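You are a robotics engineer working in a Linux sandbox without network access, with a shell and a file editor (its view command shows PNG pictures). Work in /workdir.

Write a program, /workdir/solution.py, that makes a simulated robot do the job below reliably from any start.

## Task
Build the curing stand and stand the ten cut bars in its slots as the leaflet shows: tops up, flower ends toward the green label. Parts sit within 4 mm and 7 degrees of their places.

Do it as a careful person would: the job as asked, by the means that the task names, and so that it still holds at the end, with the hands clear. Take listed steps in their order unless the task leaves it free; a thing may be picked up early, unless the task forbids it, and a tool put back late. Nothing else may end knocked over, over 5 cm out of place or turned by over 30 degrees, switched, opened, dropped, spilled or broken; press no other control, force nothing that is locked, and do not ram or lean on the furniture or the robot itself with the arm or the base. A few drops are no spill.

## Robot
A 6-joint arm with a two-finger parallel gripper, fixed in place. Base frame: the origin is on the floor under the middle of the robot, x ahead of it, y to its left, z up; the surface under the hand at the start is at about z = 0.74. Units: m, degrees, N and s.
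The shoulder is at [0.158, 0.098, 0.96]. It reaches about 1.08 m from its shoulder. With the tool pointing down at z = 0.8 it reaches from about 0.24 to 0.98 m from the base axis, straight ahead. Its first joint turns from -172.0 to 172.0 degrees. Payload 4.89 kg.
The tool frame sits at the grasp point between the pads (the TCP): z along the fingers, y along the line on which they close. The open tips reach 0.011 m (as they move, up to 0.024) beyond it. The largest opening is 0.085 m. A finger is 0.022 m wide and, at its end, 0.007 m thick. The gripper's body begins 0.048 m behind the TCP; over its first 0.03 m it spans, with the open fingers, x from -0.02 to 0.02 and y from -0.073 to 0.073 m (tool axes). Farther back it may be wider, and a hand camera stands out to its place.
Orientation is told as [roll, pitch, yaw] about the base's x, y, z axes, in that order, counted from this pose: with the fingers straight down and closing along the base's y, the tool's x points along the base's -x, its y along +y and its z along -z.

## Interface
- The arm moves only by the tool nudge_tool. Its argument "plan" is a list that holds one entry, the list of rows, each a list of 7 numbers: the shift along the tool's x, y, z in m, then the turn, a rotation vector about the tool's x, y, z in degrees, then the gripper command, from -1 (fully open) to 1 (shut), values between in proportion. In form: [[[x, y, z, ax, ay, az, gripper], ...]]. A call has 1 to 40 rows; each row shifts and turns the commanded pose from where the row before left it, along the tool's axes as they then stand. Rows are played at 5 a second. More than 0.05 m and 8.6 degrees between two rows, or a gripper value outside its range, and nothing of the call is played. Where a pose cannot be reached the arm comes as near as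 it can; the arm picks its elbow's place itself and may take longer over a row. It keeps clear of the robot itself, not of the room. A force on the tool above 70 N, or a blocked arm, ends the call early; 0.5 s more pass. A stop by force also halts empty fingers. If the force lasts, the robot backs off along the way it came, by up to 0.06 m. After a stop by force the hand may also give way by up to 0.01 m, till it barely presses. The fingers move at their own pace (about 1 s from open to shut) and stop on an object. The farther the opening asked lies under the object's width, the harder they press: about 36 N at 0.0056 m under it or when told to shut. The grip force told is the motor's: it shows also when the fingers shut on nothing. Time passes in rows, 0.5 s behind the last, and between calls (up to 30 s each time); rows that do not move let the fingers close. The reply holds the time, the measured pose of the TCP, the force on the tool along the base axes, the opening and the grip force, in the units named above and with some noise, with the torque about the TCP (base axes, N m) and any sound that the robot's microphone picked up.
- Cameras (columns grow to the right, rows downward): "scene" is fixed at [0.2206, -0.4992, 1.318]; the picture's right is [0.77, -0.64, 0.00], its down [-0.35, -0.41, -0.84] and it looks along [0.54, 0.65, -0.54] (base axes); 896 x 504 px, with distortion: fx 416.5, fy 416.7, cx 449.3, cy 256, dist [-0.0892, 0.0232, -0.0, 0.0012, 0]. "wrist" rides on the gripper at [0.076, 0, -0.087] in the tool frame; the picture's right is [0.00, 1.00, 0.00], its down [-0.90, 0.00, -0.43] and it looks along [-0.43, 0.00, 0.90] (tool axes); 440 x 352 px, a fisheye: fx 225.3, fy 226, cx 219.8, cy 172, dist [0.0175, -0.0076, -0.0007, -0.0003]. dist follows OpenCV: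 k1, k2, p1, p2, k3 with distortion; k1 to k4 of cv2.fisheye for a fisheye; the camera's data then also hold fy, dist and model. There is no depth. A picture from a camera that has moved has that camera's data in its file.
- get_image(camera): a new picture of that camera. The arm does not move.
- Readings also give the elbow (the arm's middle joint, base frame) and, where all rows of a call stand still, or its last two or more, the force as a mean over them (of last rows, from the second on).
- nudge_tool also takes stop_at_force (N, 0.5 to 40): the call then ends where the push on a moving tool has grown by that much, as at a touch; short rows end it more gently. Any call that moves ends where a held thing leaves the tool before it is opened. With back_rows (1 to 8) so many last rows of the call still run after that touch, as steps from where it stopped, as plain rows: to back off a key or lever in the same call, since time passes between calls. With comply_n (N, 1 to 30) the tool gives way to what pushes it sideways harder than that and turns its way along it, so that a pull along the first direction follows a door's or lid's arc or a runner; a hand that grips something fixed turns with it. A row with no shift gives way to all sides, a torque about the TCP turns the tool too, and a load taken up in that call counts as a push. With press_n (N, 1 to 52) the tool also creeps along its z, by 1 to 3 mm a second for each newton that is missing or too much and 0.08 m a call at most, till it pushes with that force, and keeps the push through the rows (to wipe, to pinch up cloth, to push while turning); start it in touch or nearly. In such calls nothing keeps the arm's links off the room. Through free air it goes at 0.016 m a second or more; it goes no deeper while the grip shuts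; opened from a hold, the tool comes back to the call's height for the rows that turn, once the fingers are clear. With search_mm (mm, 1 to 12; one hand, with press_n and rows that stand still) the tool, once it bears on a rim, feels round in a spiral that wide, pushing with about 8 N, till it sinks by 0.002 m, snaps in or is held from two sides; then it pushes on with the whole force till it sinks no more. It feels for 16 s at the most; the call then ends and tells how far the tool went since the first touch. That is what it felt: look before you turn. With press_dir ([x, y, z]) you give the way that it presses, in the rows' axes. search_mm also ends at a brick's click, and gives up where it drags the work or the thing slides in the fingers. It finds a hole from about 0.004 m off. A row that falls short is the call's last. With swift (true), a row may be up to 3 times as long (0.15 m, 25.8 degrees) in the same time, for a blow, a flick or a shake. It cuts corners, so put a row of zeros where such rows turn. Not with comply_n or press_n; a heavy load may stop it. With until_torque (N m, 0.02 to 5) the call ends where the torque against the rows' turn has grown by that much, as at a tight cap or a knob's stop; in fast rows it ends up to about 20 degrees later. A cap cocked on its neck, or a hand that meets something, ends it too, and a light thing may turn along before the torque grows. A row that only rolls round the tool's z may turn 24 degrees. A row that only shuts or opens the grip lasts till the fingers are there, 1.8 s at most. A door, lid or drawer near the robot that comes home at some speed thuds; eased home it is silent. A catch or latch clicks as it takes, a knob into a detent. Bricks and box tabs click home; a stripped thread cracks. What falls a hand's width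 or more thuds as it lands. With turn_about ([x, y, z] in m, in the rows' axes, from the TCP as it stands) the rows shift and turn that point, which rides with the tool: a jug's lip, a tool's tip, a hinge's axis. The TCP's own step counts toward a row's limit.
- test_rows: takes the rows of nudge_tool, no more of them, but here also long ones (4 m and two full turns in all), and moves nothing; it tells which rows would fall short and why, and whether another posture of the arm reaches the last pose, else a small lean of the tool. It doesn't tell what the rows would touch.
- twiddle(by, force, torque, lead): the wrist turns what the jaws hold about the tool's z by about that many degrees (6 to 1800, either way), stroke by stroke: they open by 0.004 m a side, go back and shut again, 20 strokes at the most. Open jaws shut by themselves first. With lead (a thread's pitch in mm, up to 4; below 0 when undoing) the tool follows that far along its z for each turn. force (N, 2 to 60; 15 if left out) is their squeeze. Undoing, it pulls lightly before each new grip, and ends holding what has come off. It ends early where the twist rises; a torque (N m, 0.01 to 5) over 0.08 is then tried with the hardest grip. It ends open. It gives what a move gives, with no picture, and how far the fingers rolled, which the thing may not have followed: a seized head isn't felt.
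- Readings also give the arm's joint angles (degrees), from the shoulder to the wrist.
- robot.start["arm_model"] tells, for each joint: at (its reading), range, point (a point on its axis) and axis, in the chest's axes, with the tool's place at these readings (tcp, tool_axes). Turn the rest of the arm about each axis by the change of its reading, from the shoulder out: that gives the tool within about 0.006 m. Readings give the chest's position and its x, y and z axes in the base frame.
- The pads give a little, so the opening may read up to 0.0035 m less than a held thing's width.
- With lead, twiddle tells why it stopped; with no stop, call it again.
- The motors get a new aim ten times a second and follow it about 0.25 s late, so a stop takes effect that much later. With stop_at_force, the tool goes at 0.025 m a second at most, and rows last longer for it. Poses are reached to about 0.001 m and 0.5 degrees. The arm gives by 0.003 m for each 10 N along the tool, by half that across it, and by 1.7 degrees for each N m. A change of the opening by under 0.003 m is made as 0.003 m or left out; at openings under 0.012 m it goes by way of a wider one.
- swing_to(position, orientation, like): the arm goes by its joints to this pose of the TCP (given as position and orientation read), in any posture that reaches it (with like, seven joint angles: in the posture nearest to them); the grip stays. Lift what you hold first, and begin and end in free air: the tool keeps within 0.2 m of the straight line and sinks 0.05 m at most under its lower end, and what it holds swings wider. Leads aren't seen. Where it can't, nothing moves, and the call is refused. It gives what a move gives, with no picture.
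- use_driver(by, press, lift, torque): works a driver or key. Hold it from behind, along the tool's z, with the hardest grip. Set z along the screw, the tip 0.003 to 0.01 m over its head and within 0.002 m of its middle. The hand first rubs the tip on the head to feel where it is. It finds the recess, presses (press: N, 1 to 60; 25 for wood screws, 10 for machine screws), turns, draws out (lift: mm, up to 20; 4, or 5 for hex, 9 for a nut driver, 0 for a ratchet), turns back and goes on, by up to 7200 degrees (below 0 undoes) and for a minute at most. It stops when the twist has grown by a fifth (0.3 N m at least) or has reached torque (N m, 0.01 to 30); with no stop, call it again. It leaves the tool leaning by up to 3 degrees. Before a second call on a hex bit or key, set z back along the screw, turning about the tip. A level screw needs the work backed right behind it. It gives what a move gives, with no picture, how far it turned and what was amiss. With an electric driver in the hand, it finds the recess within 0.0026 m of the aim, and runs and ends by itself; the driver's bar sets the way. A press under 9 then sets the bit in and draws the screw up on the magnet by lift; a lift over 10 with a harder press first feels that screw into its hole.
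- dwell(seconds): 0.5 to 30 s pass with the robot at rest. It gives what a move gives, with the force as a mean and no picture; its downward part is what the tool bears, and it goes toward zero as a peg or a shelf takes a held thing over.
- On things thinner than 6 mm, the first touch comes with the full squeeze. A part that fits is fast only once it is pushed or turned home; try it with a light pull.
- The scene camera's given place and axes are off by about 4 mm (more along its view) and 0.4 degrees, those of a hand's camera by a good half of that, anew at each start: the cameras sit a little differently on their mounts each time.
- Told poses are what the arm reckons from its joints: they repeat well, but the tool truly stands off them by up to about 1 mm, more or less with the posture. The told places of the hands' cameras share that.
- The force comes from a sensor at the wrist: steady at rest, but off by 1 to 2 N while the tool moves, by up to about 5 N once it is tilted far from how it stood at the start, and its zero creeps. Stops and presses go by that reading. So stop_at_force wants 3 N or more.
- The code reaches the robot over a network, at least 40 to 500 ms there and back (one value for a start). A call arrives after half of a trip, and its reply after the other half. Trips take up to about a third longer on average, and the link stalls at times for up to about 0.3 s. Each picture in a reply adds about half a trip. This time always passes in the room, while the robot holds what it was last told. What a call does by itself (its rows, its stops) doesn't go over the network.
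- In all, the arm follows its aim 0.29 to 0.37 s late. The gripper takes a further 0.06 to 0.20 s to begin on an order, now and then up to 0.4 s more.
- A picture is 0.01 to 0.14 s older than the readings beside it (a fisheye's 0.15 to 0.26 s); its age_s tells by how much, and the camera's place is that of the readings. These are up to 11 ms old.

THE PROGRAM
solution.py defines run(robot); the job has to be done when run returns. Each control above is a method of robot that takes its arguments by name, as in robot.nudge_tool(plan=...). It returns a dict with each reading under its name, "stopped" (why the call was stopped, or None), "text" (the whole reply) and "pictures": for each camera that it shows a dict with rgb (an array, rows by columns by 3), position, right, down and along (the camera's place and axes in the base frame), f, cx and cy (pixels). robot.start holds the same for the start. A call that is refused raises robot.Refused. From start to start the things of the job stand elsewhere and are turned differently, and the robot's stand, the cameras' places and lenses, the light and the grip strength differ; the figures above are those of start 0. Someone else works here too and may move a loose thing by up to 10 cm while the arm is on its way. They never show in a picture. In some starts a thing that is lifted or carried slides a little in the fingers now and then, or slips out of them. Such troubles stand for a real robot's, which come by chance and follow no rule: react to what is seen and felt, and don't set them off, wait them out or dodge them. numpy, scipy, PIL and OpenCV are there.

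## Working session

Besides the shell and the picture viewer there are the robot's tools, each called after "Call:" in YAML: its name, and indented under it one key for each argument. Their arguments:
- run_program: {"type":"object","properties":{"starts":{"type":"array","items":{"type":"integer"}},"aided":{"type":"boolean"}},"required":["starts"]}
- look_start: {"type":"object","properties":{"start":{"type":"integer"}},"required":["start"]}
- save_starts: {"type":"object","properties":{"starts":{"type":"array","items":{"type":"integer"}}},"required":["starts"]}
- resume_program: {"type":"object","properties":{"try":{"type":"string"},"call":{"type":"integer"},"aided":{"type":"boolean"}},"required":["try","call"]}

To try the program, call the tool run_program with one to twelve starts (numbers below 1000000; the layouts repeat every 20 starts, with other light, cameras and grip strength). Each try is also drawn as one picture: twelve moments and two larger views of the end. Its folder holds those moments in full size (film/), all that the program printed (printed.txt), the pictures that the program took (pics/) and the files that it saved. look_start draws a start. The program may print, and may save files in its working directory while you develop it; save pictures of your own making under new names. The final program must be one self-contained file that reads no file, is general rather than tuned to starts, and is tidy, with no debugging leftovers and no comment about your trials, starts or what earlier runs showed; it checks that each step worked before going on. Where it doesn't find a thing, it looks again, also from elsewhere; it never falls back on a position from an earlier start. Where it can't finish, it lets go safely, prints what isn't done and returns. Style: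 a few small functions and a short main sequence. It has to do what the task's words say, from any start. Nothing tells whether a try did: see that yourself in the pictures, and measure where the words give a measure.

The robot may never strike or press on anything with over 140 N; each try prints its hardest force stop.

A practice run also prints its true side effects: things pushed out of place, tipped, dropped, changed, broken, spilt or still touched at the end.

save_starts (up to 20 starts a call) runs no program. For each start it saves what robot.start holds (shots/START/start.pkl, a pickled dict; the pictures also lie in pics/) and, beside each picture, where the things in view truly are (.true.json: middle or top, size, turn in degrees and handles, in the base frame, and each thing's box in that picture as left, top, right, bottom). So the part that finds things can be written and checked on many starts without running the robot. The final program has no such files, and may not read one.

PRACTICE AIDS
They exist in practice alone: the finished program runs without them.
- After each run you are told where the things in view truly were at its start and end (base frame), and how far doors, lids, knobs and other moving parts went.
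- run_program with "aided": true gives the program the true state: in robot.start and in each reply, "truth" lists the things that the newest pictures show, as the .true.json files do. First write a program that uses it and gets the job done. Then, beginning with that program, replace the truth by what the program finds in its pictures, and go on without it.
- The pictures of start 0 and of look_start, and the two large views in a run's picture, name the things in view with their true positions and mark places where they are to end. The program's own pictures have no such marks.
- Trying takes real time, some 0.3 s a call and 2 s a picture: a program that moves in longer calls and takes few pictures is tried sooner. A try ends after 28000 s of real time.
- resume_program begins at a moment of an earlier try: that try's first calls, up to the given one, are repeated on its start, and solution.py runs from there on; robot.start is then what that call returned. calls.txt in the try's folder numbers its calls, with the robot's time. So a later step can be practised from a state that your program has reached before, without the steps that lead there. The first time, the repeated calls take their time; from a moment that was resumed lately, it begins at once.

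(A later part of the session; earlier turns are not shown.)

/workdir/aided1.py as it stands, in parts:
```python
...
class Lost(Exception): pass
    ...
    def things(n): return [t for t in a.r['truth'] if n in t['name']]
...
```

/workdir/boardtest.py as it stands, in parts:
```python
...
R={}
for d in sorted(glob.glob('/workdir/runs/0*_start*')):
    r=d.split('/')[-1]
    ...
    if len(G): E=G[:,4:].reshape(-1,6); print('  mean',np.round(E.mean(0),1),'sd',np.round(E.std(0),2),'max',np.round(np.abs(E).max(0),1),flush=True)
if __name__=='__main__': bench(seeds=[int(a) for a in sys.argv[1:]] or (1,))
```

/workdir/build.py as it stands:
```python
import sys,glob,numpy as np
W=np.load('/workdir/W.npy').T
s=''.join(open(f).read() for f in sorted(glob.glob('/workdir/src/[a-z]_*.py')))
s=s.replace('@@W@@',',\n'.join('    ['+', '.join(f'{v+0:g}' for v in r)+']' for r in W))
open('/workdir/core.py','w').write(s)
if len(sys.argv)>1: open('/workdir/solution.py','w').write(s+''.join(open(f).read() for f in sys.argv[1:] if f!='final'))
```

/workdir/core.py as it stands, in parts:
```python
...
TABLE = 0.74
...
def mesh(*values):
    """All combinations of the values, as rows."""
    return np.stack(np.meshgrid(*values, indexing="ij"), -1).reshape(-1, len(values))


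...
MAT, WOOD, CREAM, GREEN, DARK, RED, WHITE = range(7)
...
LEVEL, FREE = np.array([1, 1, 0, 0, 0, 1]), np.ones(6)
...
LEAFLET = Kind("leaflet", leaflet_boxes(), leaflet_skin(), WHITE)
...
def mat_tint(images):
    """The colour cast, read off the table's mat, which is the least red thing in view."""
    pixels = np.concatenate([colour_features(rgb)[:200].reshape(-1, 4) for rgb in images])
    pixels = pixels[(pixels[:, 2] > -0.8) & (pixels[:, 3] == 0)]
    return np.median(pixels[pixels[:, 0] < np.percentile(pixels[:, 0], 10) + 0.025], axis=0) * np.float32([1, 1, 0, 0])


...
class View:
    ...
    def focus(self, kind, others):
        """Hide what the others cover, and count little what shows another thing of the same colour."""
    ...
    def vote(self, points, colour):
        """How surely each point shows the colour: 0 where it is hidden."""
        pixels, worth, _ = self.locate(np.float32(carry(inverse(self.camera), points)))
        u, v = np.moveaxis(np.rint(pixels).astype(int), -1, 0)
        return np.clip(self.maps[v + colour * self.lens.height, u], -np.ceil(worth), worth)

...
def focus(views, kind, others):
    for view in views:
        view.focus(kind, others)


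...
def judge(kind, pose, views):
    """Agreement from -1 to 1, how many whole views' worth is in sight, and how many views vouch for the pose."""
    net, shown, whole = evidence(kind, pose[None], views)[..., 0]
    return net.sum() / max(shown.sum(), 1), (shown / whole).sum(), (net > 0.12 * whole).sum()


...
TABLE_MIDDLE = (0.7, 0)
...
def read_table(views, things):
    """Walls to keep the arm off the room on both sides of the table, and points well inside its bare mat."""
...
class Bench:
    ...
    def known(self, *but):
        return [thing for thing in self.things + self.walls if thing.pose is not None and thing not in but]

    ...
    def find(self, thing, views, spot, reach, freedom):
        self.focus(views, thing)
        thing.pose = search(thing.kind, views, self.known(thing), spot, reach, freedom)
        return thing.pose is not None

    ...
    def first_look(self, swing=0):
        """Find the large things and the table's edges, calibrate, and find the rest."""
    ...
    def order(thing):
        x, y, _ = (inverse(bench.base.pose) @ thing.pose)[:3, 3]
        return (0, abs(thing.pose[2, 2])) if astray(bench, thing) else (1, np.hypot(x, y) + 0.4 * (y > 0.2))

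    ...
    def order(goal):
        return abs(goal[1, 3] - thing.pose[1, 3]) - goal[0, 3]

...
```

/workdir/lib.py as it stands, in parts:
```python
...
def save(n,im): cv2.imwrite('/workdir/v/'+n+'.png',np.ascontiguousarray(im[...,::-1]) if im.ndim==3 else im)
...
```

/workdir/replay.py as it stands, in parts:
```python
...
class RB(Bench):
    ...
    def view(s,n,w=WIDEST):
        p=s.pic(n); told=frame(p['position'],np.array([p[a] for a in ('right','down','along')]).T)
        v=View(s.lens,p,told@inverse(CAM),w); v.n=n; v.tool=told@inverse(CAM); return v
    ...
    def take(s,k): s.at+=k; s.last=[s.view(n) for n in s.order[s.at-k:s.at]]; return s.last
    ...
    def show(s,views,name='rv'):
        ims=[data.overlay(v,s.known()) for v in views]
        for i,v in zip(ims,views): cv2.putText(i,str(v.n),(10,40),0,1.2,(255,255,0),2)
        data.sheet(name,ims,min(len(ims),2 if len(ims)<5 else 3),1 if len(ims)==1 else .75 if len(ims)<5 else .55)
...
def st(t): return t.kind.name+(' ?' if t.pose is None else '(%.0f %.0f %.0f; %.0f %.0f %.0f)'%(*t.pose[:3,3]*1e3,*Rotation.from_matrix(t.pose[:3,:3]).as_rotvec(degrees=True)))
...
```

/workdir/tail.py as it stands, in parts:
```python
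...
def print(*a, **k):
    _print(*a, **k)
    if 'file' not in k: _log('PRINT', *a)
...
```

Call:
run_program:
  starts: [1054,1055,1056,1057,1058,1059,1060,1061,1062,1063]

```text
start 1054: the program ran to its end; ended at 565 s after 256 calls; force stops 0; side effects: none; picture: runs/044_start1054/film.png
truly, at the start (base frame, m): curing stand base middle [0.652, -0.104, 0.756], turned -90.0 degrees; upper deck middle [0.501, -0.096, 0.753], turned -83.0 degrees; cut soap bar middle [0.55, 0.328, 0.788], turned -99.0 degrees; cut soap bar middle [0.542, 0.278, 0.788], turned -99.0 degrees; cut soap bar middle [0.534, 0.229, 0.788], turned -99.0 degrees; cut soap bar middle [0.526, 0.18, 0.788], turned -99.0 degrees; cut soap bar middle [0.518, 0.13, 0.788], turned -99.0 degrees; stand post middle [0.647, 0.251, 0.815], turned -99.0 degrees; stand post middle [0.634, 0.172, 0.815], turned -99.0 degrees; cut soap bar middle [0.547, -0.292, 0.788], turned -91.0 degrees; cut soap bar middle [0.546, -0.342, 0.788], turned -91.0 degrees; cut soap bar middle [0.546, -0.392, 0.788], turned -91.0 degrees; cut soap bar middle [0.545, -0.442, 0.788], turned -91.0 degrees; cut soap bar middle [0.544, -0.492, 0.788], turned -91.0 degrees; stand post middle [0.654, -0.353, 0.815], turned -91.0 degrees; stand post middle [0.653, -0.433, 0.815], turned -91.0 degrees
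truly, at the end (base frame, m): curing stand base middle [0.65, -0.105, 0.756], turned -90.0 degrees; upper deck middle [0.65, -0.105, 0.871], turned -90.0 degrees; cut soap bar middle [0.648, -0.014, 0.908], turned -90.0 degrees; cut soap bar middle [0.648, -0.06, 0.908], turned -90.0 degrees; cut soap bar middle [0.648, -0.105, 0.908], turned -90.0 degrees; cut soap bar middle [0.649, -0.15, 0.908], turned -90.0 degrees; cut soap bar middle [0.649, -0.195, 0.908], turned -90.0 degrees; stand post middle [0.607, 0.023, 0.808], turned -159.0 degrees; stand post middle [0.691, 0.024, 0.808], turned -166.0 degrees; cut soap bar middle [0.651, -0.015, 0.796], turned -90.0 degrees; cut soap bar middle [0.651, -0.06, 0.796], turned -89.0 degrees; cut soap bar middle [0.649, -0.105, 0.796], turned -90.0 degrees; cut soap bar middle [0.649, -0.15, 0.796], turned -90.0 degrees; cut soap bar middle [0.649, -0.195, 0.796], turned -90.0 degrees; stand post middle [0.693, -0.232, 0.808], turned -88.0 degrees; stand post middle [0.609, -0.233, 0.808], turned -114.0 degrees
The stand is built and holds all ten bars.

start 1055: the program ran to its end; ended at 791 s after 368 calls; force stops 0; side effects: none; picture: runs/044_start1055/film.png
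truly, at the start (base frame, m): curing stand base middle [0.746, -0.034, 0.756], turned -95.0 degrees; upper deck middle [0.582, -0.044, 0.753], turned -99.0 degrees; cut soap bar middle [0.673, 0.398, 0.788], turned -114.0 degrees; cut soap bar middle [0.653, 0.353, 0.788], turned -114.0 degrees; cut soap bar middle [0.633, 0.307, 0.788], turned -114.0 degrees; cut soap bar middle [0.612, 0.261, 0.788], turned -114.0 degrees; cut soap bar middle [0.592, 0.216, 0.788], turned -114.0 degrees; stand post middle [0.748, 0.299, 0.815], turned -114.0 degrees; stand post middle [0.715, 0.226, 0.815], turned -114.0 degrees; cut soap bar middle [0.639, -0.248, 0.788], turned -93.0 degrees; cut soap bar middle [0.637, -0.298, 0.788], turned -93.0 degrees; cut soap bar middle [0.635, -0.348, 0.788], turned -93.0 degrees; cut soap bar middle [0.633, -0.398, 0.788], turned -93.0 degrees; cut soap bar middle [0.63, -0.448, 0.788], turned -93.0 degrees; stand post middle [0.745, -0.313, 0.815], turned -93.0 degrees; stand post middle [0.741, -0.393, 0.815], turned -93.0 degrees
truly, at the end (base frame, m): curing stand base middle [0.747, -0.034, 0.756], turned -95.0 degrees; upper deck middle [0.747, -0.033, 0.871], turned -95.0 degrees; cut soap bar middle [0.754, 0.057, 0.908], turned -94.0 degrees; cut soap bar middle [0.75, 0.012, 0.908], turned -95.0 degrees; cut soap bar middle [0.747, -0.032, 0.908], turned -95.0 degrees; cut soap bar middle [0.742, -0.077, 0.908], turned -95.0 degrees; cut soap bar middle [0.739, -0.122, 0.908], turned -94.0 degrees; stand post middle [0.716, 0.098, 0.808], turned -180.0 degrees; stand post middle [0.799, 0.091, 0.808], turned -79.0 degrees; cut soap bar middle [0.755, 0.057, 0.796], turned -95.0 degrees; cut soap bar middle [0.75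, 0.012, 0.796], turned -95.0 degrees; cut soap bar middle [0.747, -0.033, 0.796], turned -95.0 degrees; cut soap bar middle [0.743, -0.078, 0.796], turned -95.0 degrees; cut soap bar middle [0.739, -0.123, 0.796], turned -95.0 degrees; stand post middle [0.778, -0.165, 0.808], turned -105.0 degrees; stand post middle [0.695, -0.158, 0.808], turned -110.0 degrees
Looking again: stopped in row 6: the held thing left the tool; the commanded pose is now the measured one
Looking again: the bar does not go down
The stand is built and holds all ten bars.

start 1056: the program ran to its end; ended at 538 s after 252 calls; force stops 0; side effects: none; picture: runs/044_start1056/film.png
truly, at the start (base frame, m): curing stand base middle [0.788, 0.045, 0.756], turned -92.0 degrees; upper deck middle [0.65, 0.057, 0.753], turned -88.0 degrees; cut soap bar middle [0.727, 0.482, 0.788], turned -95.0 degrees; cut soap bar middle [0.723, 0.432, 0.788], turned -95.0 degrees; cut soap bar middle [0.718, 0.382, 0.788], turned -95.0 degrees; cut soap bar middle [0.713, 0.332, 0.788], turned -95.0 degrees; cut soap bar middle [0.708, 0.283, 0.788], turned -95.0 degrees; stand post middle [0.829, 0.412, 0.815], turned -95.0 degrees; stand post middle [0.822, 0.332, 0.815], turned -95.0 degrees; cut soap bar middle [0.688, -0.152, 0.788], turned -89.0 degrees; cut soap bar middle [0.689, -0.202, 0.788], turned -89.0 degrees; cut soap bar middle [0.69, -0.252, 0.788], turned -89.0 degrees; cut soap bar middle [0.69, -0.302, 0.788], turned -89.0 degrees; cut soap bar middle [0.691, -0.352, 0.788], turned -89.0 degrees; stand post middle [0.797, -0.211, 0.815], turned -89.0 degrees; stand post middle [0.798, -0.291, 0.815], turned -89.0 degrees
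truly, at the end (base frame, m): curing stand base middle [0.788, 0.045, 0.756], turned -92.0 degrees; upper deck middle [0.788, 0.045, 0.871], turned -91.0 degrees; cut soap bar middle [0.791, 0.135, 0.908], turned -91.0 degrees; cut soap bar middle [0.789, 0.09, 0.908], turned -92.0 degrees; cut soap bar middle [0.788, 0.046, 0.908], turned -92.0 degrees; cut soap bar middle [0.789, 0.0, 0.908], turned -91.0 degrees; cut soap bar middle [0.787, -0.045, 0.908], turned -91.0 degrees; stand post middle [0.75, 0.174, 0.808], turned -165.0 degrees; stand post middle [0.834, 0.172, 0.808], turned -62.0 degrees; cut soap bar middle [0.791, 0.136, 0.796], turned -92.0 degrees; cut soap bar middle [0.79, 0.089, 0.796], turned -91.0 degrees; cut soap bar middle [0.788, 0.045, 0.796], turned -92.0 degrees; cut soap bar middle [0.788, -0.001, 0.796], turned -92.0 degrees; cut soap bar middle [0.787, -0.045, 0.796], turned -91.0 degrees; stand post middle [0.827, -0.084, 0.808], turned -116.0 degrees; stand post middle [0.743, -0.081, 0.808], turned -119.0 degrees
The stand is built and holds all ten bars.

start 1057: the program ran to its end; ended at 792 s after 363 calls; force stops 0; side effects: none; picture: runs/044_start1057/film.png
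truly, at the start (base frame, m): curing stand base middle [0.672, 0.022, 0.756], turned -89.0 degrees; upper deck middle [0.529, 0.035, 0.753], turned -89.0 degrees; cut soap bar middle [0.588, 0.427, 0.788], turned -90.0 degrees; cut soap bar middle [0.588, 0.377, 0.788], turned -90.0 degrees; cut soap bar middle [0.588, 0.327, 0.788], turned -90.0 degrees; cut soap bar middle [0.589, 0.277, 0.788], turned -90.0 degrees; cut soap bar middle [0.589, 0.227, 0.788], turned -90.0 degrees; stand post middle [0.696, 0.367, 0.815], turned -90.0 degrees; stand post middle [0.697, 0.287, 0.815], turned -90.0 degrees; cut soap bar middle [0.605, -0.197, 0.788], turned -86.0 degrees; cut soap bar middle [0.608, -0.247, 0.788], turned -86.0 degrees; cut soap bar middle [0.612, -0.297, 0.788], turned -86.0 degrees; cut soap bar middle [0.615, -0.347, 0.788], turned -86.0 degrees; cut soap bar middle [0.619, -0.397, 0.788], turned -86.0 degrees; stand post middle [0.717, -0.249, 0.815], turned -86.0 degrees; stand post middle [0.722, -0.329, 0.815], turned -86.0 degrees
truly, at the end (base frame, m): curing stand base middle [0.672, 0.022, 0.756], turned -89.0 degrees; upper deck middle [0.673, 0.021, 0.871], turned -89.0 degrees; cut soap bar middle [0.671, 0.111, 0.908], turned -88.0 degrees; cut soap bar middle [0.672, 0.067, 0.908], turned -89.0 degrees; cut soap bar middle [0.673, 0.021, 0.908], turned -88.0 degrees; cut soap bar middle [0.674, -0.024, 0.908], turned -89.0 degrees; cut soap bar middle [0.675, -0.069, 0.908], turned -89.0 degrees; stand post middle [0.627, 0.149, 0.808], turned -145.0 degrees; stand post middle [0.711, 0.151, 0.808], turned -69.0 degrees; cut soap bar middle [0.67, 0.111, 0.796], turned -89.0 degrees; cut soap bar middle [0.671, 0.067, 0.796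], turned -89.0 degrees; cut soap bar middle [0.672, 0.022, 0.796], turned -88.0 degrees; cut soap bar middle [0.674, -0.023, 0.796], turned -88.0 degrees; cut soap bar middle [0.674, -0.069, 0.796], turned -89.0 degrees; stand post middle [0.718, -0.105, 0.808], turned 83.0 degrees; stand post middle [0.633, -0.107, 0.808], turned -117.0 degrees
Looking again: stopped in row 11: the held thing left the tool; the commanded pose is now the measured one
Looking again: stopped in row 6: the held thing left the tool; the commanded pose is now the measured one
The stand is built and holds all ten bars.

start 1058: the program ran to its end; ended at 772 s after 351 calls; force stops 0; side effects: none; picture: runs/044_start1058/film.png
truly, at the start (base frame, m): curing stand base middle [0.755, -0.085, 0.756], turned -90.0 degrees; upper deck middle [0.59, -0.085, 0.753], turned -90.0 degrees; cut soap bar middle [0.678, 0.32, 0.788], turned -98.0 degrees; cut soap bar middle [0.671, 0.27, 0.788], turned -98.0 degrees; cut soap bar middle [0.665, 0.221, 0.788], turned -98.0 degrees; cut soap bar middle [0.658, 0.171, 0.788], turned -98.0 degrees; cut soap bar middle [0.651, 0.122, 0.788], turned -98.0 degrees; stand post middle [0.777, 0.246, 0.815], turned -98.0 degrees; stand post middle [0.766, 0.167, 0.815], turned -98.0 degrees; cut soap bar middle [0.675, -0.287, 0.788], turned -100.0 degrees; cut soap bar middle [0.667, -0.336, 0.788], turned -100.0 degrees; cut soap bar middle [0.658, -0.385, 0.788], turned -100.0 degrees; cut soap bar middle [0.65, -0.435, 0.788], turned -100.0 degrees; cut soap bar middle [0.642, -0.484, 0.788], turned -100.0 degrees; stand post middle [0.772, -0.364, 0.815], turned -100.0 degrees; stand post middle [0.758, -0.443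, 0.815], turned -100.0 degrees
truly, at the end (base frame, m): curing stand base middle [0.755, -0.085, 0.756], turned -89.0 degrees; upper deck middle [0.755, -0.084, 0.871], turned -90.0 degrees; cut soap bar middle [0.754, 0.006, 0.908], turned -89.0 degrees; cut soap bar middle [0.753, -0.039, 0.908], turned -90.0 degrees; cut soap bar middle [0.753, -0.084, 0.908], turned -89.0 degrees; cut soap bar middle [0.753, -0.129, 0.908], turned -90.0 degrees; cut soap bar middle [0.754, -0.175, 0.908], turned -89.0 degrees; stand post middle [0.711, 0.043, 0.808], turned -153.0 degrees; stand post middle [0.795, 0.044, 0.808], turned -51.0 degrees; cut soap bar middle [0.753, -0.039, 0.796], turned -89.0 degrees; cut soap bar middle [0.753, 0.006, 0.796], turned -89.0 degrees; cut soap bar middle [0.753, -0.085, 0.796], turned -90.0 degrees; cut soap bar middle [0.754, -0.13, 0.796], turned -90.0 degrees; cut soap bar middle [0.755, -0.175, 0.796], turned -89.0 degrees; stand post middle [0.798, -0.213, 0.808], turned -112.0 degrees; stand post middle [0.713, -0.213, 0.808], turned -111.0 degrees
Looking again: stopped in row 19: the held thing left the tool; the commanded pose is now the measured one
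The stand is built and holds all ten bars.

start 1059: the program ran to its end; ended at 625 s after 256 calls; force stops 0; side effects: none; picture: runs/044_start1059/film.png
truly, at the start (base frame, m): curing stand base middle [0.723, -0.054, 0.756], turned -90.0 degrees; upper deck middle [0.567, -0.026, 0.753], turned -95.0 degrees; cut soap bar middle [0.636, 0.381, 0.788], turned -82.0 degrees; cut soap bar middle [0.643, 0.332, 0.788], turned -82.0 degrees; cut soap bar middle [0.65, 0.282, 0.788], turned -82.0 degrees; cut soap bar middle [0.656, 0.232, 0.788], turned -82.0 degrees; cut soap bar middle [0.663, 0.183, 0.788], turned -82.0 degrees; stand post middle [0.752, 0.336, 0.815], turned -82.0 degrees; stand post middle [0.762, 0.257, 0.815], turned -82.0 degrees; cut soap bar middle [0.652, -0.244, 0.788], turned -91.0 degrees; cut soap bar middle [0.651, -0.294, 0.788], turned -91.0 degrees; cut soap bar middle [0.65, -0.344, 0.788], turned -91.0 degrees; cut soap bar middle [0.649, -0.394, 0.788], turned -91.0 degrees; cut soap bar middle [0.648, -0.444, 0.788], turned -91.0 degrees; stand post middle [0.759, -0.306, 0.815], turned -91.0 degrees; stand post middle [0.757, -0.386, 0.815], turned -91.0 degrees
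truly, at the end (base frame, m): curing stand base middle [0.722, -0.053, 0.756], turned -90.0 degrees; upper deck middle [0.721, -0.053, 0.871], turned -90.0 degrees; cut soap bar middle [0.72, 0.038, 0.908], turned -90.0 degrees; cut soap bar middle [0.72, -0.007, 0.908], turned -90.0 degrees; cut soap bar middle [0.72, -0.052, 0.908], turned -90.0 degrees; cut soap bar middle [0.72, -0.097, 0.908], turned -90.0 degrees; cut soap bar middle [0.72, -0.143, 0.908], turned -89.0 degrees; stand post middle [0.68, 0.074, 0.808], turned -149.0 degrees; stand post middle [0.764, 0.075, 0.808], turned -52.0 degrees; cut soap bar middle [0.721, 0.038, 0.796], turned -90.0 degrees; cut soap bar middle [0.721, -0.008, 0.796], turned -90.0 degrees; cut soap bar middle [0.721, -0.053, 0.796], turned -90.0 degrees; cut soap bar middle [0.721, -0.098, 0.796], turned -90.0 degrees; cut soap bar middle [0.723, -0.143, 0.796], turned -90.0 degrees; stand post middle [0.764, -0.181, 0.808], turned -94.0 degrees; stand post middle [0.68, -0.181, 0.808], turned -107.0 degrees
The stand is built and holds all ten bars.

start 1060: the program ran to its end; ended at 732 s after 314 calls; force stops 0; side effects: none; picture: runs/044_start1060/film.png
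truly, at the start (base frame, m): curing stand base middle [0.815, -0.024, 0.756], turned -101.0 degrees; upper deck middle [0.628, -0.041, 0.753], turned -85.0 degrees; cut soap bar middle [0.689, 0.379, 0.788], turned -88.0 degrees; cut soap bar middle [0.691, 0.329, 0.788], turned -88.0 degrees; cut soap bar middle [0.693, 0.279, 0.788], turned -88.0 degrees; cut soap bar middle [0.694, 0.229, 0.788], turned -88.0 degrees; cut soap bar middle [0.696, 0.179, 0.788], turned -88.0 degrees; stand post middle [0.799, 0.323, 0.815], turned -88.0 degrees; stand post middle [0.802, 0.243, 0.815], turned -88.0 degrees; cut soap bar middle [0.687, -0.245, 0.788], turned -90.0 degrees; cut soap bar middle [0.687, -0.295, 0.788], turned -90.0 degrees; cut soap bar middle [0.687, -0.345, 0.788], turned -90.0 degrees; cut soap bar middle [0.687, -0.395, 0.788], turned -90.0 degrees; cut soap bar middle [0.687, -0.445, 0.788], turned -90.0 degrees; stand post middle [0.795, -0.305, 0.815], turned -90.0 degrees; stand post middle [0.795, -0.385, 0.815], turned -90.0 degrees
truly, at the end (base frame, m): curing stand base middle [0.814, -0.023, 0.756], turned -101.0 degrees; upper deck middle [0.814, -0.022, 0.871], turned -101.0 degrees; cut soap bar middle [0.831, 0.067, 0.908], turned -101.0 degrees; cut soap bar middle [0.822, 0.023, 0.908], turned -101.0 degrees; cut soap bar middle [0.804, -0.065, 0.908], turned -101.0 degrees; cut soap bar middle [0.795, -0.109, 0.908], turned -101.0 degrees; cut soap bar middle [0.796, -0.111, 0.796], turned -101.0 degrees; stand post middle [0.798, 0.111, 0.808], turned -54.0 degrees; stand post middle [0.881, 0.094, 0.808], turned -66.0 degrees; cut soap bar middle [0.831, 0.066, 0.796], turned -101.0 degrees; cut soap bar middle [0.822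, 0.022, 0.796], turned -101.0 degrees; cut soap bar middle [0.815, -0.024, 0.796], turned -101.0 degrees; cut soap bar middle [0.805, -0.066, 0.796], turned -101.0 degrees; cut soap bar middle [0.813, -0.022, 0.908], turned -101.0 degrees; stand post middle [0.831, -0.157, 0.808], turned -115.0 degrees; stand post middle [0.748, -0.14, 0.808], turned -128.0 degrees
The stand is built and holds all ten bars.

start 1061: the program ran to its end; ended at 536 s after 254 calls; force stops 0; side effects: none; picture: runs/044_start1061/film.png
truly, at the start (base frame, m): curing stand base middle [0.684, -0.043, 0.756], turned -91.0 degrees; upper deck middle [0.536, -0.037, 0.753], turned -91.0 degrees; cut soap bar middle [0.591, 0.375, 0.788], turned -97.0 degrees; cut soap bar middle [0.585, 0.326, 0.788], turned -97.0 degrees; cut soap bar middle [0.579, 0.276, 0.788], turned -97.0 degrees; cut soap bar middle [0.573, 0.226, 0.788], turned -97.0 degrees; cut soap bar middle [0.567, 0.177, 0.788], turned -97.0 degrees; stand post middle [0.692, 0.303, 0.815], turned -97.0 degrees; stand post middle [0.682, 0.223, 0.815], turned -97.0 degrees; cut soap bar middle [0.604, -0.242, 0.788], turned -96.0 degrees; cut soap bar middle [0.598, -0.291, 0.788], turned -96.0 degrees; cut soap bar middle [0.593, -0.341, 0.788], turned -96.0 degrees; cut soap bar middle [0.587, -0.391, 0.788], turned -96.0 degrees; cut soap bar middle [0.581, -0.44, 0.788], turned -96.0 degrees; stand post middle [0.705, -0.313, 0.815], turned -96.0 degrees; stand post middle [0.696, -0.393, 0.815], turned -96.0 degrees
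truly, at the end (base frame, m): curing stand base middle [0.682, -0.043, 0.756], turned -90.0 degrees; upper deck middle [0.682, -0.043, 0.871], turned -90.0 degrees; cut soap bar middle [0.681, 0.048, 0.908], turned -91.0 degrees; cut soap bar middle [0.681, 0.002, 0.908], turned -90.0 degrees; cut soap bar middle [0.681, -0.042, 0.908], turned -91.0 degrees; cut soap bar middle [0.68, -0.087, 0.908], turned -91.0 degrees; cut soap bar middle [0.68, -0.133, 0.908], turned -90.0 degrees; stand post middle [0.641, 0.085, 0.808], turned -160.0 degrees; stand post middle [0.725, 0.085, 0.808], turned -59.0 degrees; cut soap bar middle [0.682, 0.048, 0.796], turned -91.0 degrees; cut soap bar middle [0.681, 0.003, 0.796], turned -90.0 degrees; cut soap bar middle [0.681, -0.043, 0.796], turned -90.0 degrees; cut soap bar middle [0.681, -0.088, 0.796], turned -90.0 degrees; cut soap bar middle [0.681, -0.133, 0.796], turned -90.0 degrees; stand post middle [0.723, -0.171, 0.808], turned -103.0 degrees; stand post middle [0.639, -0.17, 0.808], turned -118.0 degrees
The stand is built and holds all ten bars.

start 1062: the program ran to its end; ended at 103 s after 42 calls; force stops 4, the hardest at 122 N; side effects: none; picture: runs/044_start1062/film.png
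truly, at the start (base frame, m): curing stand base middle [0.669, 0.067, 0.756], turned -91.0 degrees; upper deck middle [0.519, 0.058, 0.753], turned -85.0 degrees; cut soap bar middle [0.616, 0.474, 0.788], turned -89.0 degrees; cut soap bar middle [0.616, 0.424, 0.788], turned -89.0 degrees; cut soap bar middle [0.617, 0.374, 0.788], turned -89.0 degrees; cut soap bar middle [0.617, 0.324, 0.788], turned -89.0 degrees; cut soap bar middle [0.618, 0.274, 0.788], turned -89.0 degrees; stand post middle [0.725, 0.415, 0.815], turned -89.0 degrees; stand post middle [0.725, 0.335, 0.815], turned -89.0 degrees; cut soap bar middle [0.589, -0.139, 0.788], turned -90.0 degrees; cut soap bar middle [0.589, -0.189, 0.788], turned -90.0 degrees; cut soap bar middle [0.59, -0.239, 0.788], turned -90.0 degrees; cut soap bar middle [0.59, -0.289, 0.788], turned -90.0 degrees; cut soap bar middle [0.59, -0.339, 0.788], turned -90.0 degrees; stand post middle [0.698, -0.199, 0.815], turned -90.0 degrees; stand post middle [0.698, -0.279, 0.815], turned -90.0 degrees
truly, at the end (base frame, m): curing stand base middle [0.669, 0.067, 0.756], turned -91.0 degrees; upper deck middle [0.519, 0.058, 0.753], turned -85.0 degrees; cut soap bar middle [0.616, 0.474, 0.788], turned -89.0 degrees; cut soap bar middle [0.616, 0.424, 0.788], turned -89.0 degrees; cut soap bar middle [0.617, 0.374, 0.788], turned -89.0 degrees; cut soap bar middle [0.617, 0.324, 0.788], turned -89.0 degrees; cut soap bar middle [0.618, 0.274, 0.788], turned -89.0 degrees; stand post middle [0.725, 0.415, 0.815], turned -89.0 degrees; stand post middle [0.725, 0.335, 0.815], turned -89.0 degrees; cut soap bar middle [0.589, -0.139, 0.788], turned -90.0 degrees; cut soap bar middle [0.589, -0.189, 0.788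], turned -90.0 degrees; cut soap bar middle [0.59, -0.239, 0.788], turned -90.0 degrees; cut soap bar middle [0.59, -0.289, 0.788], turned -90.0 degrees; cut soap bar middle [0.59, -0.339, 0.788], turned -90.0 degrees; stand post middle [0.698, -0.199, 0.815], turned -90.0 degrees; stand post middle [0.698, -0.279, 0.815], turned -90.0 degrees
Looking again: the arm fell short of its goal
Looking again: stopped in row 3: the force on the tool passed its limit at 90 N (the readings are from after the stop); the commanded pose is now the measured one
Looking again: the arm fell short of its goal
Looking again: stopped in row 4: the force on the tool passed its limit at 76 N (the readings are from after the stop); the commanded pose is now the measured one
Looking again: stopped in row 4: the force on the tool passed its limit at 122 N (the readings are from after the stop); the commanded pose is now the measured one
Looking again: stopped in row 6: the force on the tool passed its limit at 71 N (the readings are from after the stop); the commanded pose is now the measured one
Not done: everything

start 1063: the program ran to its end; ended at 579 s after 256 calls; force stops 0; side effects: none; picture: runs/044_start1063/film.png
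truly, at the start (base frame, m): curing stand base middle [0.653, 0.023, 0.756], turned -96.0 degrees; upper deck middle [0.485, 0.009, 0.753], turned -89.0 degrees; cut soap bar middle [0.529, 0.421, 0.788], turned -85.0 degrees; cut soap bar middle [0.533, 0.372, 0.788], turned -85.0 degrees; cut soap bar middle [0.537, 0.322, 0.788], turned -85.0 degrees; cut soap bar middle [0.542, 0.272, 0.788], turned -85.0 degrees; cut soap bar middle [0.546, 0.222, 0.788], turned -85.0 degrees; stand post middle [0.642, 0.371, 0.815], turned -85.0 degrees; stand post middle [0.649, 0.291, 0.815], turned -85.0 degrees; cut soap bar middle [0.556, -0.191, 0.788], turned -99.0 degrees; cut soap bar middle [0.548, -0.241, 0.788], turned -99.0 degrees; cut soap bar middle [0.541, -0.29, 0.788], turned -99.0 degrees; cut soap bar middle [0.533, -0.34, 0.788], turned -99.0 degrees; cut soap bar middle [0.525, -0.389, 0.788], turned -99.0 degrees; stand post middle [0.654, -0.268, 0.815], turned -99.0 degrees; stand post middle [0.641, -0.347, 0.815], turned -99.0 degrees
truly, at the end (base frame, m): curing stand base middle [0.653, 0.023, 0.756], turned -96.0 degrees; upper deck middle [0.652, 0.023, 0.871], turned -96.0 degrees; cut soap bar middle [0.656, 0.067, 0.908], turned -95.0 degrees; cut soap bar middle [0.652, 0.022, 0.908], turned -96.0 degrees; cut soap bar middle [0.647, -0.022, 0.908], turned -95.0 degrees; cut soap bar middle [0.642, -0.067, 0.908], turned -96.0 degrees; cut soap bar middle [0.643, -0.066, 0.796], turned -96.0 degrees; stand post middle [0.623, 0.155, 0.808], turned -50.0 degrees; stand post middle [0.707, 0.146, 0.808], turned -62.0 degrees; cut soap bar middle [0.662, 0.112, 0.796], turned -96.0 degrees; cut soap bar middle [0.657, 0.068, 0.796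], turned -96.0 degrees; cut soap bar middle [0.653, 0.023, 0.796], turned -96.0 degrees; cut soap bar middle [0.649, -0.023, 0.796], turned -95.0 degrees; cut soap bar middle [0.662, 0.111, 0.908], turned -95.0 degrees; stand post middle [0.682, -0.109, 0.808], turned -116.0 degrees; stand post middle [0.598, -0.1, 0.808], turned -118.0 degrees
The stand is built and holds all ten bars.
```

```bash
cd /workdir; cat runs/044_start1062/calls.txt | tr '\n' ';'; ls runs/044_start1062/pics | grep png | tr '\n' ' '; cat replay.py
```

```text
1 1.8 s nudge_tool;2 1.8 s get_image;3 5.0 s nudge_tool;4 5.1 s get_image;5 8.1 s nudge_tool;6 8.2 s get_image;7 11.4 s nudge_tool;8 11.5 s get_image;9 14.5 s nudge_tool;10 14.6 s get_image;11 17.8 s nudge_tool;12 17.9 s get_image;13 26.2 s nudge_tool;14 26.3 s get_image;15 29.7 s nudge_tool;16 29.8 s get_image;17 33.0 s nudge_tool;18 33.1 s get_image;19 36.3 s nudge_tool;20 36.4 s get_image;21 47.4 s nudge_tool;22 47.5 s get_image;23 51.0 s nudge_tool;24 51.0 s get_image;25 54.3 s nudge_tool;26 54.4 s get_image;27 57.6 s nudge_tool;28 57.7 s get_image;29 78.1 s nudge_tool;30 78.2 s get_image;31 81.8 s nudge_tool;32 83.0 s nudge_tool;33 86.6 s nudge_tool;34 86.7 s get_image;35 90.4 s nudge_tool;36 90.5 s get_image;37 93.7 s nudge_tool;38 93.8 s get_image;39 97.2 s nudge_tool;40 98.7 s nudge_tool;41 100.0 s nudge_tool;42 102.6 s nudge_tool;000_scene.png 000_wrist.png 002_wrist.png 005_wrist.png 007_wrist.png 010_wrist.png 012_wrist.png 015_wrist.png 018_wrist.png 020_wrist.png 023_wrist.png 025_wrist.png 028_wrist.png 030_wrist.png 033_wrist.png 035_wrist.png 038_wrist.png 043_wrist.png 045_wrist.png 048_wrist.png # offline replay of the vision on the saved pictures of any run
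import sys,glob,json,pickle,time; sys.path.insert(0,'/workdir')
from core import *
import core,data
CAM=frame((.076,0,-.087),np.array([[0,1,0],[-.9026,0,-.4305],[-.4305,0,.9026]]).T)
def pics(run):
    d=glob.glob('/workdir/runs/'+run+'*')[0]; P={}
    for f in sorted(glob.glob(d+'/pics/*wrist.png')):
        p=json.load(open(f[:-3]+'json')); p['file']=f; P[int(f.split('/')[-1].split('_')[0])]=p
    return P
class RB(Bench):
    def __init__(s,run):
        s.P=pics(run); s.order=sorted(s.P); s.at=1
        class R: start=dict(position=[.6,0,1.05],orientation=[0,0,0],grip_width=.085,pictures=dict(wrist=s.pic(0)))
        Bench.__init__(s,R)
    def pic(s,n):
        p=s.P[n]; p['rgb']=cv2.imread(p['file'])[...,::-1].copy(); return p
    def view(s,n,w=WIDEST):
        p=s.pic(n); told=frame(p['position'],np.array([p[a] for a in ('right','down','along')]).T)
        v=View(s.lens,p,told@inverse(CAM),w); v.n=n; v.tool=told@inverse(CAM); return v
    def seek(s,n): s.at=s.order.index(n)
    def take(s,k): s.at+=k; s.last=[s.view(n) for n in s.order[s.at-k:s.at]]; return s.last
    def overview(s,*a): return s.take(6)
    def orbit(s,*a): return s.take(4)
    def show(s,views,name='rv'):
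        ims=[data.overlay(v,s.known()) for v in views]
        for i,v in zip(ims,views): cv2.putText(i,str(v.n),(10,40),0,1.2,(255,255,0),2)
        data.sheet(name,ims,min(len(ims),2 if len(ims)<5 else 3),1 if len(ims)==1 else .75 if len(ims)<5 else .55)
def truth(layout,name):
    for k in range(layout%20,80,20):
        for c in ('scene','wrist'):
            for t in json.load(open(f'/workdir/shots/{k}/pics/000_{c}.true.json'))['things']:
                if name in t['name']: return t
def st(t): return t.kind.name+(' ?' if t.pose is None else '(%.0f %.0f %.0f; %.0f %.0f %.0f)'%(*t.pose[:3,3]*1e3,*Rotation.from_matrix(t.pose[:3,:3]).as_rotvec(degrees=True)))
def loaded(r):
    b=RB(r); P,b.lens.mount,b.lens.tint,W,b.spots,b.at=pickle.load(open(f'/tmp/fl_{r}.pkl','rb'))
    for t,p in zip(b.things,P): t.pose=p
    b.walls=[Thing(WALL,w) for w in W]; return b
```

View /workdir/runs/044_start1062/film.png

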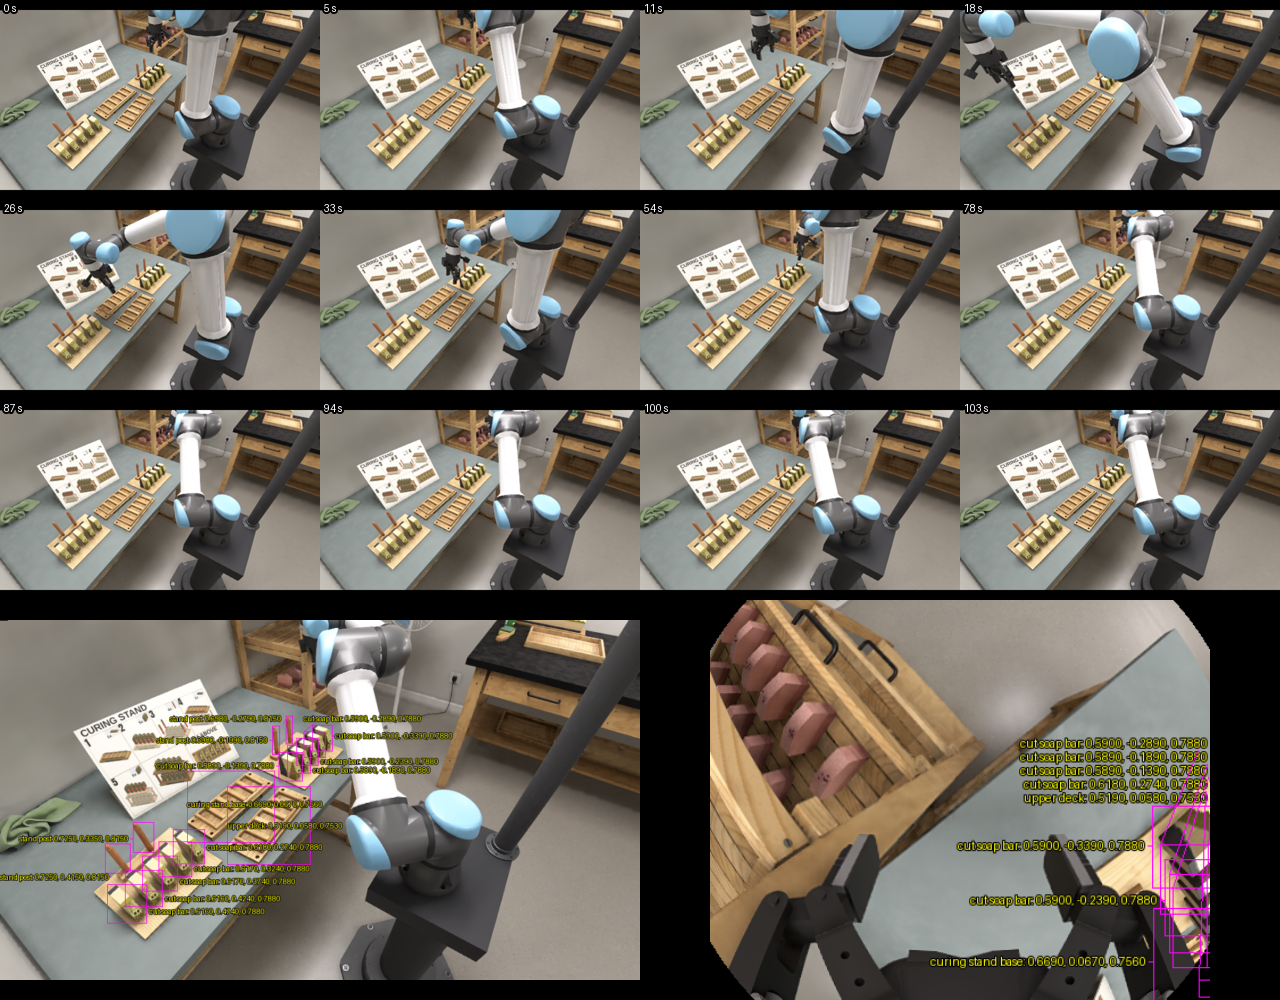

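```bash
cd /workdir; python3 build.py; cat > t3.py <<'EOF'
from replay import *
b=RB('044_start1062'); b.take_stock=lambda *a:0; b.first_look()
print([st(t) for t in b.things[:5]+b.walls])
b.at=1; V=b.take(6)
for t in b.things[:5]:
    b.focus(V,t); print(t.kind.name,np.round(judge(t.kind,t.pose,V),2))
b.show(V)
for n in b.order[11:]: v=b.view(n); print(n,np.int32(v.tool[:3,3]*1e3),np.round(v.tool[:3,2],2))
EOF
timeout 300 ./py t3.py
```

```text
['base(670 68 740; 0 0 -1)', 'deck(520 58 740; 0 0 5)', 'leaflet(858 81 740; 0 0 -9)', 'board(624 -239 740; 0 0 0)', 'board(651 373 740; 0 0 1)', 'wall(20 980 740; 0 0 0)', 'wall(770 -890 740; 0 0 0)']
base [0.62 5.76 6.  ]
deck [0.72 5.04 6.  ]
leaflet [0.61 3.53 6.  ]
board [0.4  4.54 5.  ]
board [0.37 4.02 4.  ]
28 [ 670 -190  940] [-0.15 -0.15 -0.98]
30 [ 577 -194  940] [ 0.16 -0.14 -0.98]
33 [ 572 -279  940] [ 0.17  0.13 -0.98]
35 [ 654 -297  941] [-0.09  0.19 -0.98]
38 [ 733 -581  940] [ 0.18  0.1  -0.98]
43 [ 712 -620  941] [ 0.36  0.13 -0.92]
45 [ 739 -540  939] [ 0.07 -0.2  -0.98]
48 [ 696 -614  939] [ 0.2   0.03 -0.98]
```

View /workdir/v/rv.png

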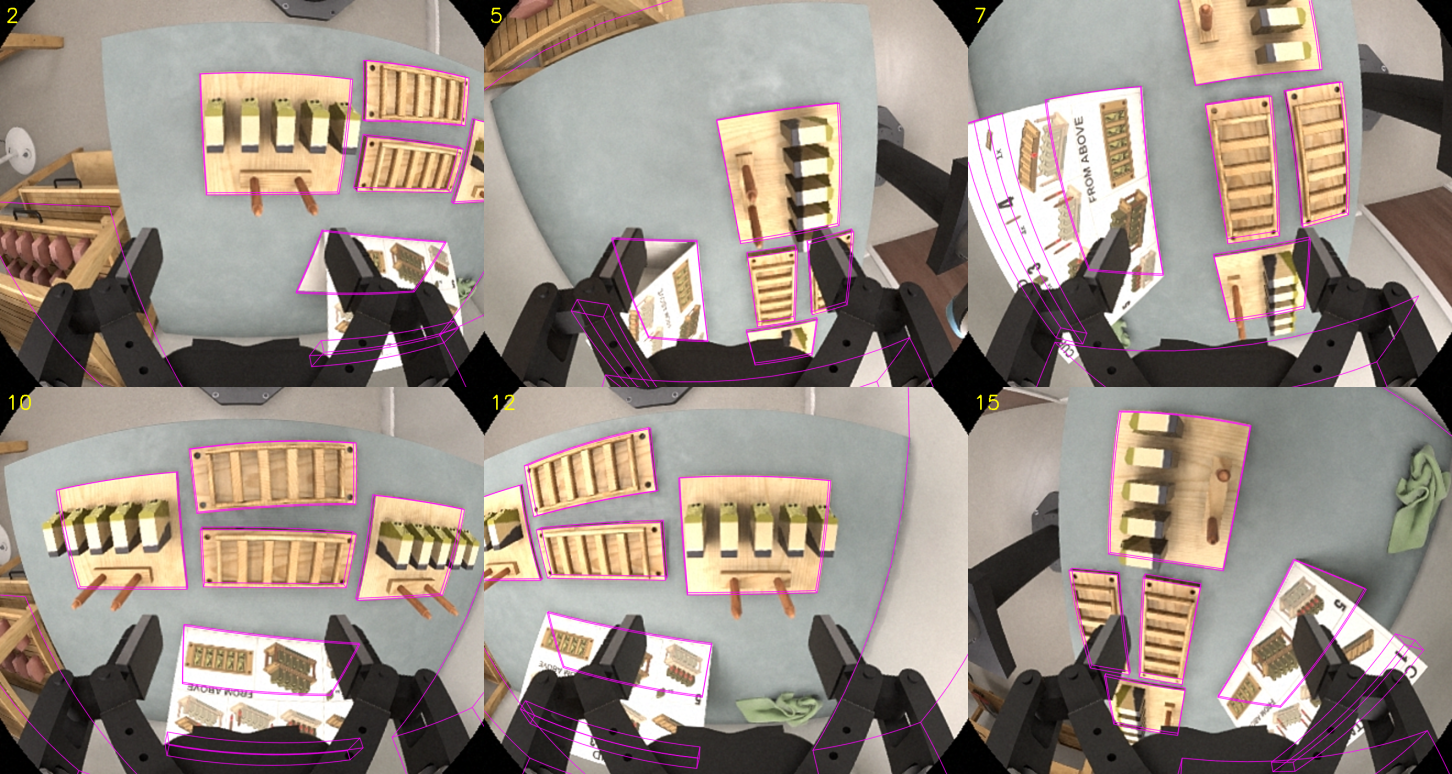

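```bash
cd /workdir && cat > t3.py <<'EOF'
from replay import *
b=RB('044_start1062'); V=b.take(6); b.lens.tint=mat_tint([v.rgb for v in V])
for seed in range(8):
    core.RANDOM=np.random.default_rng(seed)
    for t in b.things: t.pose=None
    o=[]
    for thing in b.things[:5]:
        area = (b.base.pose[:3, 3] + 0.3 * X, 0.35) if thing.kind is LEAFLET else (TABLE_MIDDLE, 0.55)
        b.find(thing,V,*area,LEVEL); o.append(st(thing)+'%.2f'%judge(thing.kind,thing.pose,V)[0])
    focus(V,None,b.known()); w,_=read_table(V,b.known())
    print(*o[3:],st(w[1]))
EOF
timeout 300 ./py t3.py
cat > mats.py <<'EOF'
from replay import *
import os
from multiprocessing import Pool
R={}
for d in sorted(glob.glob('/workdir/runs/0*_start*')):
    r=d.split('/')[-1]
    if int(r[:3])>=15 and os.path.exists(d+'/calls.txt') and 'resum' not in open(d+'/calls.txt').read() and r[:3] not in('018','019','021','035','036','037'): R[r.split('start')[1]]=r
RUNS=sorted(R.values(),key=lambda r:(int(r.split('start')[1])%20,r))
def one(r):
    b=RB(r); V=b.take(6); b.lens.tint=mat_tint([v.rgb for v in V]); focus(V,None,[])
    xs, ys = np.linspace(0.25, 1.35, 111), np.linspace(-0.95, 0.95, 191)
    grid = mesh(xs, ys, TABLE).reshape(len(xs), len(ys), 3)
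    return sum(v.vote(grid, MAT) for v in V)
if __name__=='__main__':
    M=np.array(Pool(2).map(one,RUNS)); np.save('/tmp/mats.npy',M); print(len(M))
    ims=[]
    for r,m in zip(RUNS,M):
        i=cv2.resize(np.uint8((m>.5)*255),None,fx=.7,fy=.7,interpolation=cv2.INTER_AREA); cv2.putText(i,r[9:],(2,75),0,.4,160,1); ims.append(np.pad(i,1,constant_values=90))
    ims+=[0*ims[0]]*(-len(ims)%10)
    cv2.imwrite('v/mats.png',np.vstack([np.hstack(ims[i:i+10]) for i in range(0,len(ims),10)]))
EOF
timeout 250 ./py mats.py
```

```text
board(624 -239 740; 0 0 0)0.40 board(651 373 740; 0 0 1)0.37 wall(770 -890 740; 0 0 0)
board(624 -239 740; 0 0 0)0.40 board(651 373 740; 0 0 0)0.37 wall(770 -890 740; 0 0 0)
board(624 -239 740; 0 0 0)0.40 board(651 373 740; 0 0 1)0.37 wall(770 -890 740; 0 0 0)
board(624 -239 740; 0 0 -0)0.40 board(651 373 740; 0 0 1)0.37 wall(770 -890 740; 0 0 0)
board(624 -239 740; 0 0 0)0.40 board(652 373 740; 0 0 1)0.37 wall(770 -890 740; 0 0 0)
board(624 -239 740; 0 0 0)0.40 board(651 373 740; 0 0 1)0.37 wall(770 -890 740; 0 0 0)
board(624 -239 740; 0 0 -0)0.40 board(652 373 740; 0 0 1)0.37 wall(770 -890 740; 0 0 0)
board(624 -239 740; 0 0 -0)0.40 board(651 373 740; 0 0 1)0.37 wall(770 -890 740; 0 0 0)multiprocessing.pool.RemoteTraceback: 
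"""
Traceback (most recent call last):
  File "/workdir/mats.py", line 10, in one
    b=RB(r); V=b.take(6); b.lens.tint=mat_tint([v.rgb for v in V]); focus(V,None,[])
  File "/workdir/replay.py", line 14, in __init__
    class R: start=dict(position=[.6,0,1.05],orientation=[0,0,0],grip_width=.085,pictures=dict(wrist=s.pic(0)))
  File "/workdir/replay.py", line 14, in R
    class R: start=dict(position=[.6,0,1.05],orientation=[0,0,0],grip_width=.085,pictures=dict(wrist=s.pic(0)))
                                                                                                     ~~~~~^^^
  File "/workdir/replay.py", line 17, in pic
    p=s.P[n]; p['rgb']=cv2.imread(p['file'])[...,::-1].copy(); return p
      ~~~^^^
KeyError: 0
"""

The above exception was the direct cause of the following exception:

Traceback (most recent call last):
  File "/workdir/mats.py", line 15, in <module>
    M=np.array(Pool(2).map(one,RUNS)); np.save('/tmp/mats.npy',M); print(len(M))
               ~~~~~~~~~~~^^^^^^^^^^
KeyError: 0
```

View /workdir/v/mats.png

```text
The path /workdir/v/mats.png does not exist. Please provide a valid path.
```

```bash
cd /workdir && cat > t3.py <<'EOF'
from replay import *
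b=RB('044_start1062'); V=b.take(6); b.lens.tint=mat_tint([v.rgb for v in V])
for seed in range(10,70):
    core.RANDOM=np.random.default_rng(seed)
    for t in b.things: t.pose=None
    o=[]
    for thing in b.things[:5]:
        area = (b.base.pose[:3, 3] + 0.3 * X, 0.35) if thing.kind is LEAFLET else (TABLE_MIDDLE, 0.55)
        b.find(thing,V,*area,LEVEL); o.append(st(thing)+'%.2f'%judge(thing.kind,thing.pose,V)[0])
    if abs(max(t.pose[1,3] for t in b.things[3:5])-.373)>.01:
        focus(V,None,b.known()); w,_=read_table(V,b.known())
        print(seed,*o[3:],st(w[1]),flush=True)
EOF
(timeout 400 ./py t3.py &) ; sed -i "s/and os.path.exists(d+'\/calls.txt')/and os.path.exists(d+'\/calls.txt') and os.path.exists(d+'\/pics\/000_wrist.png')/" mats.py; sed -i "s/glob.glob('\/workdir\/runs\/'+run+'\*')\[0\]/sorted(glob.glob('\/workdir\/runs\/'+run+'*'))[0]/" replay.py; timeout 400 ./py mats.py; sleep 200
```

```text
82
39 board(624 -239 740; 0 0 -0)0.40 board(839 -682 740; 0 0 -1)0.34 wall(770 -1150 740; 0 0 0)
43 board(624 -239 740; 0 0 0)0.40 board(839 -682 740; 0 0 -1)0.34 wall(770 -1150 740; 0 0 0)
```

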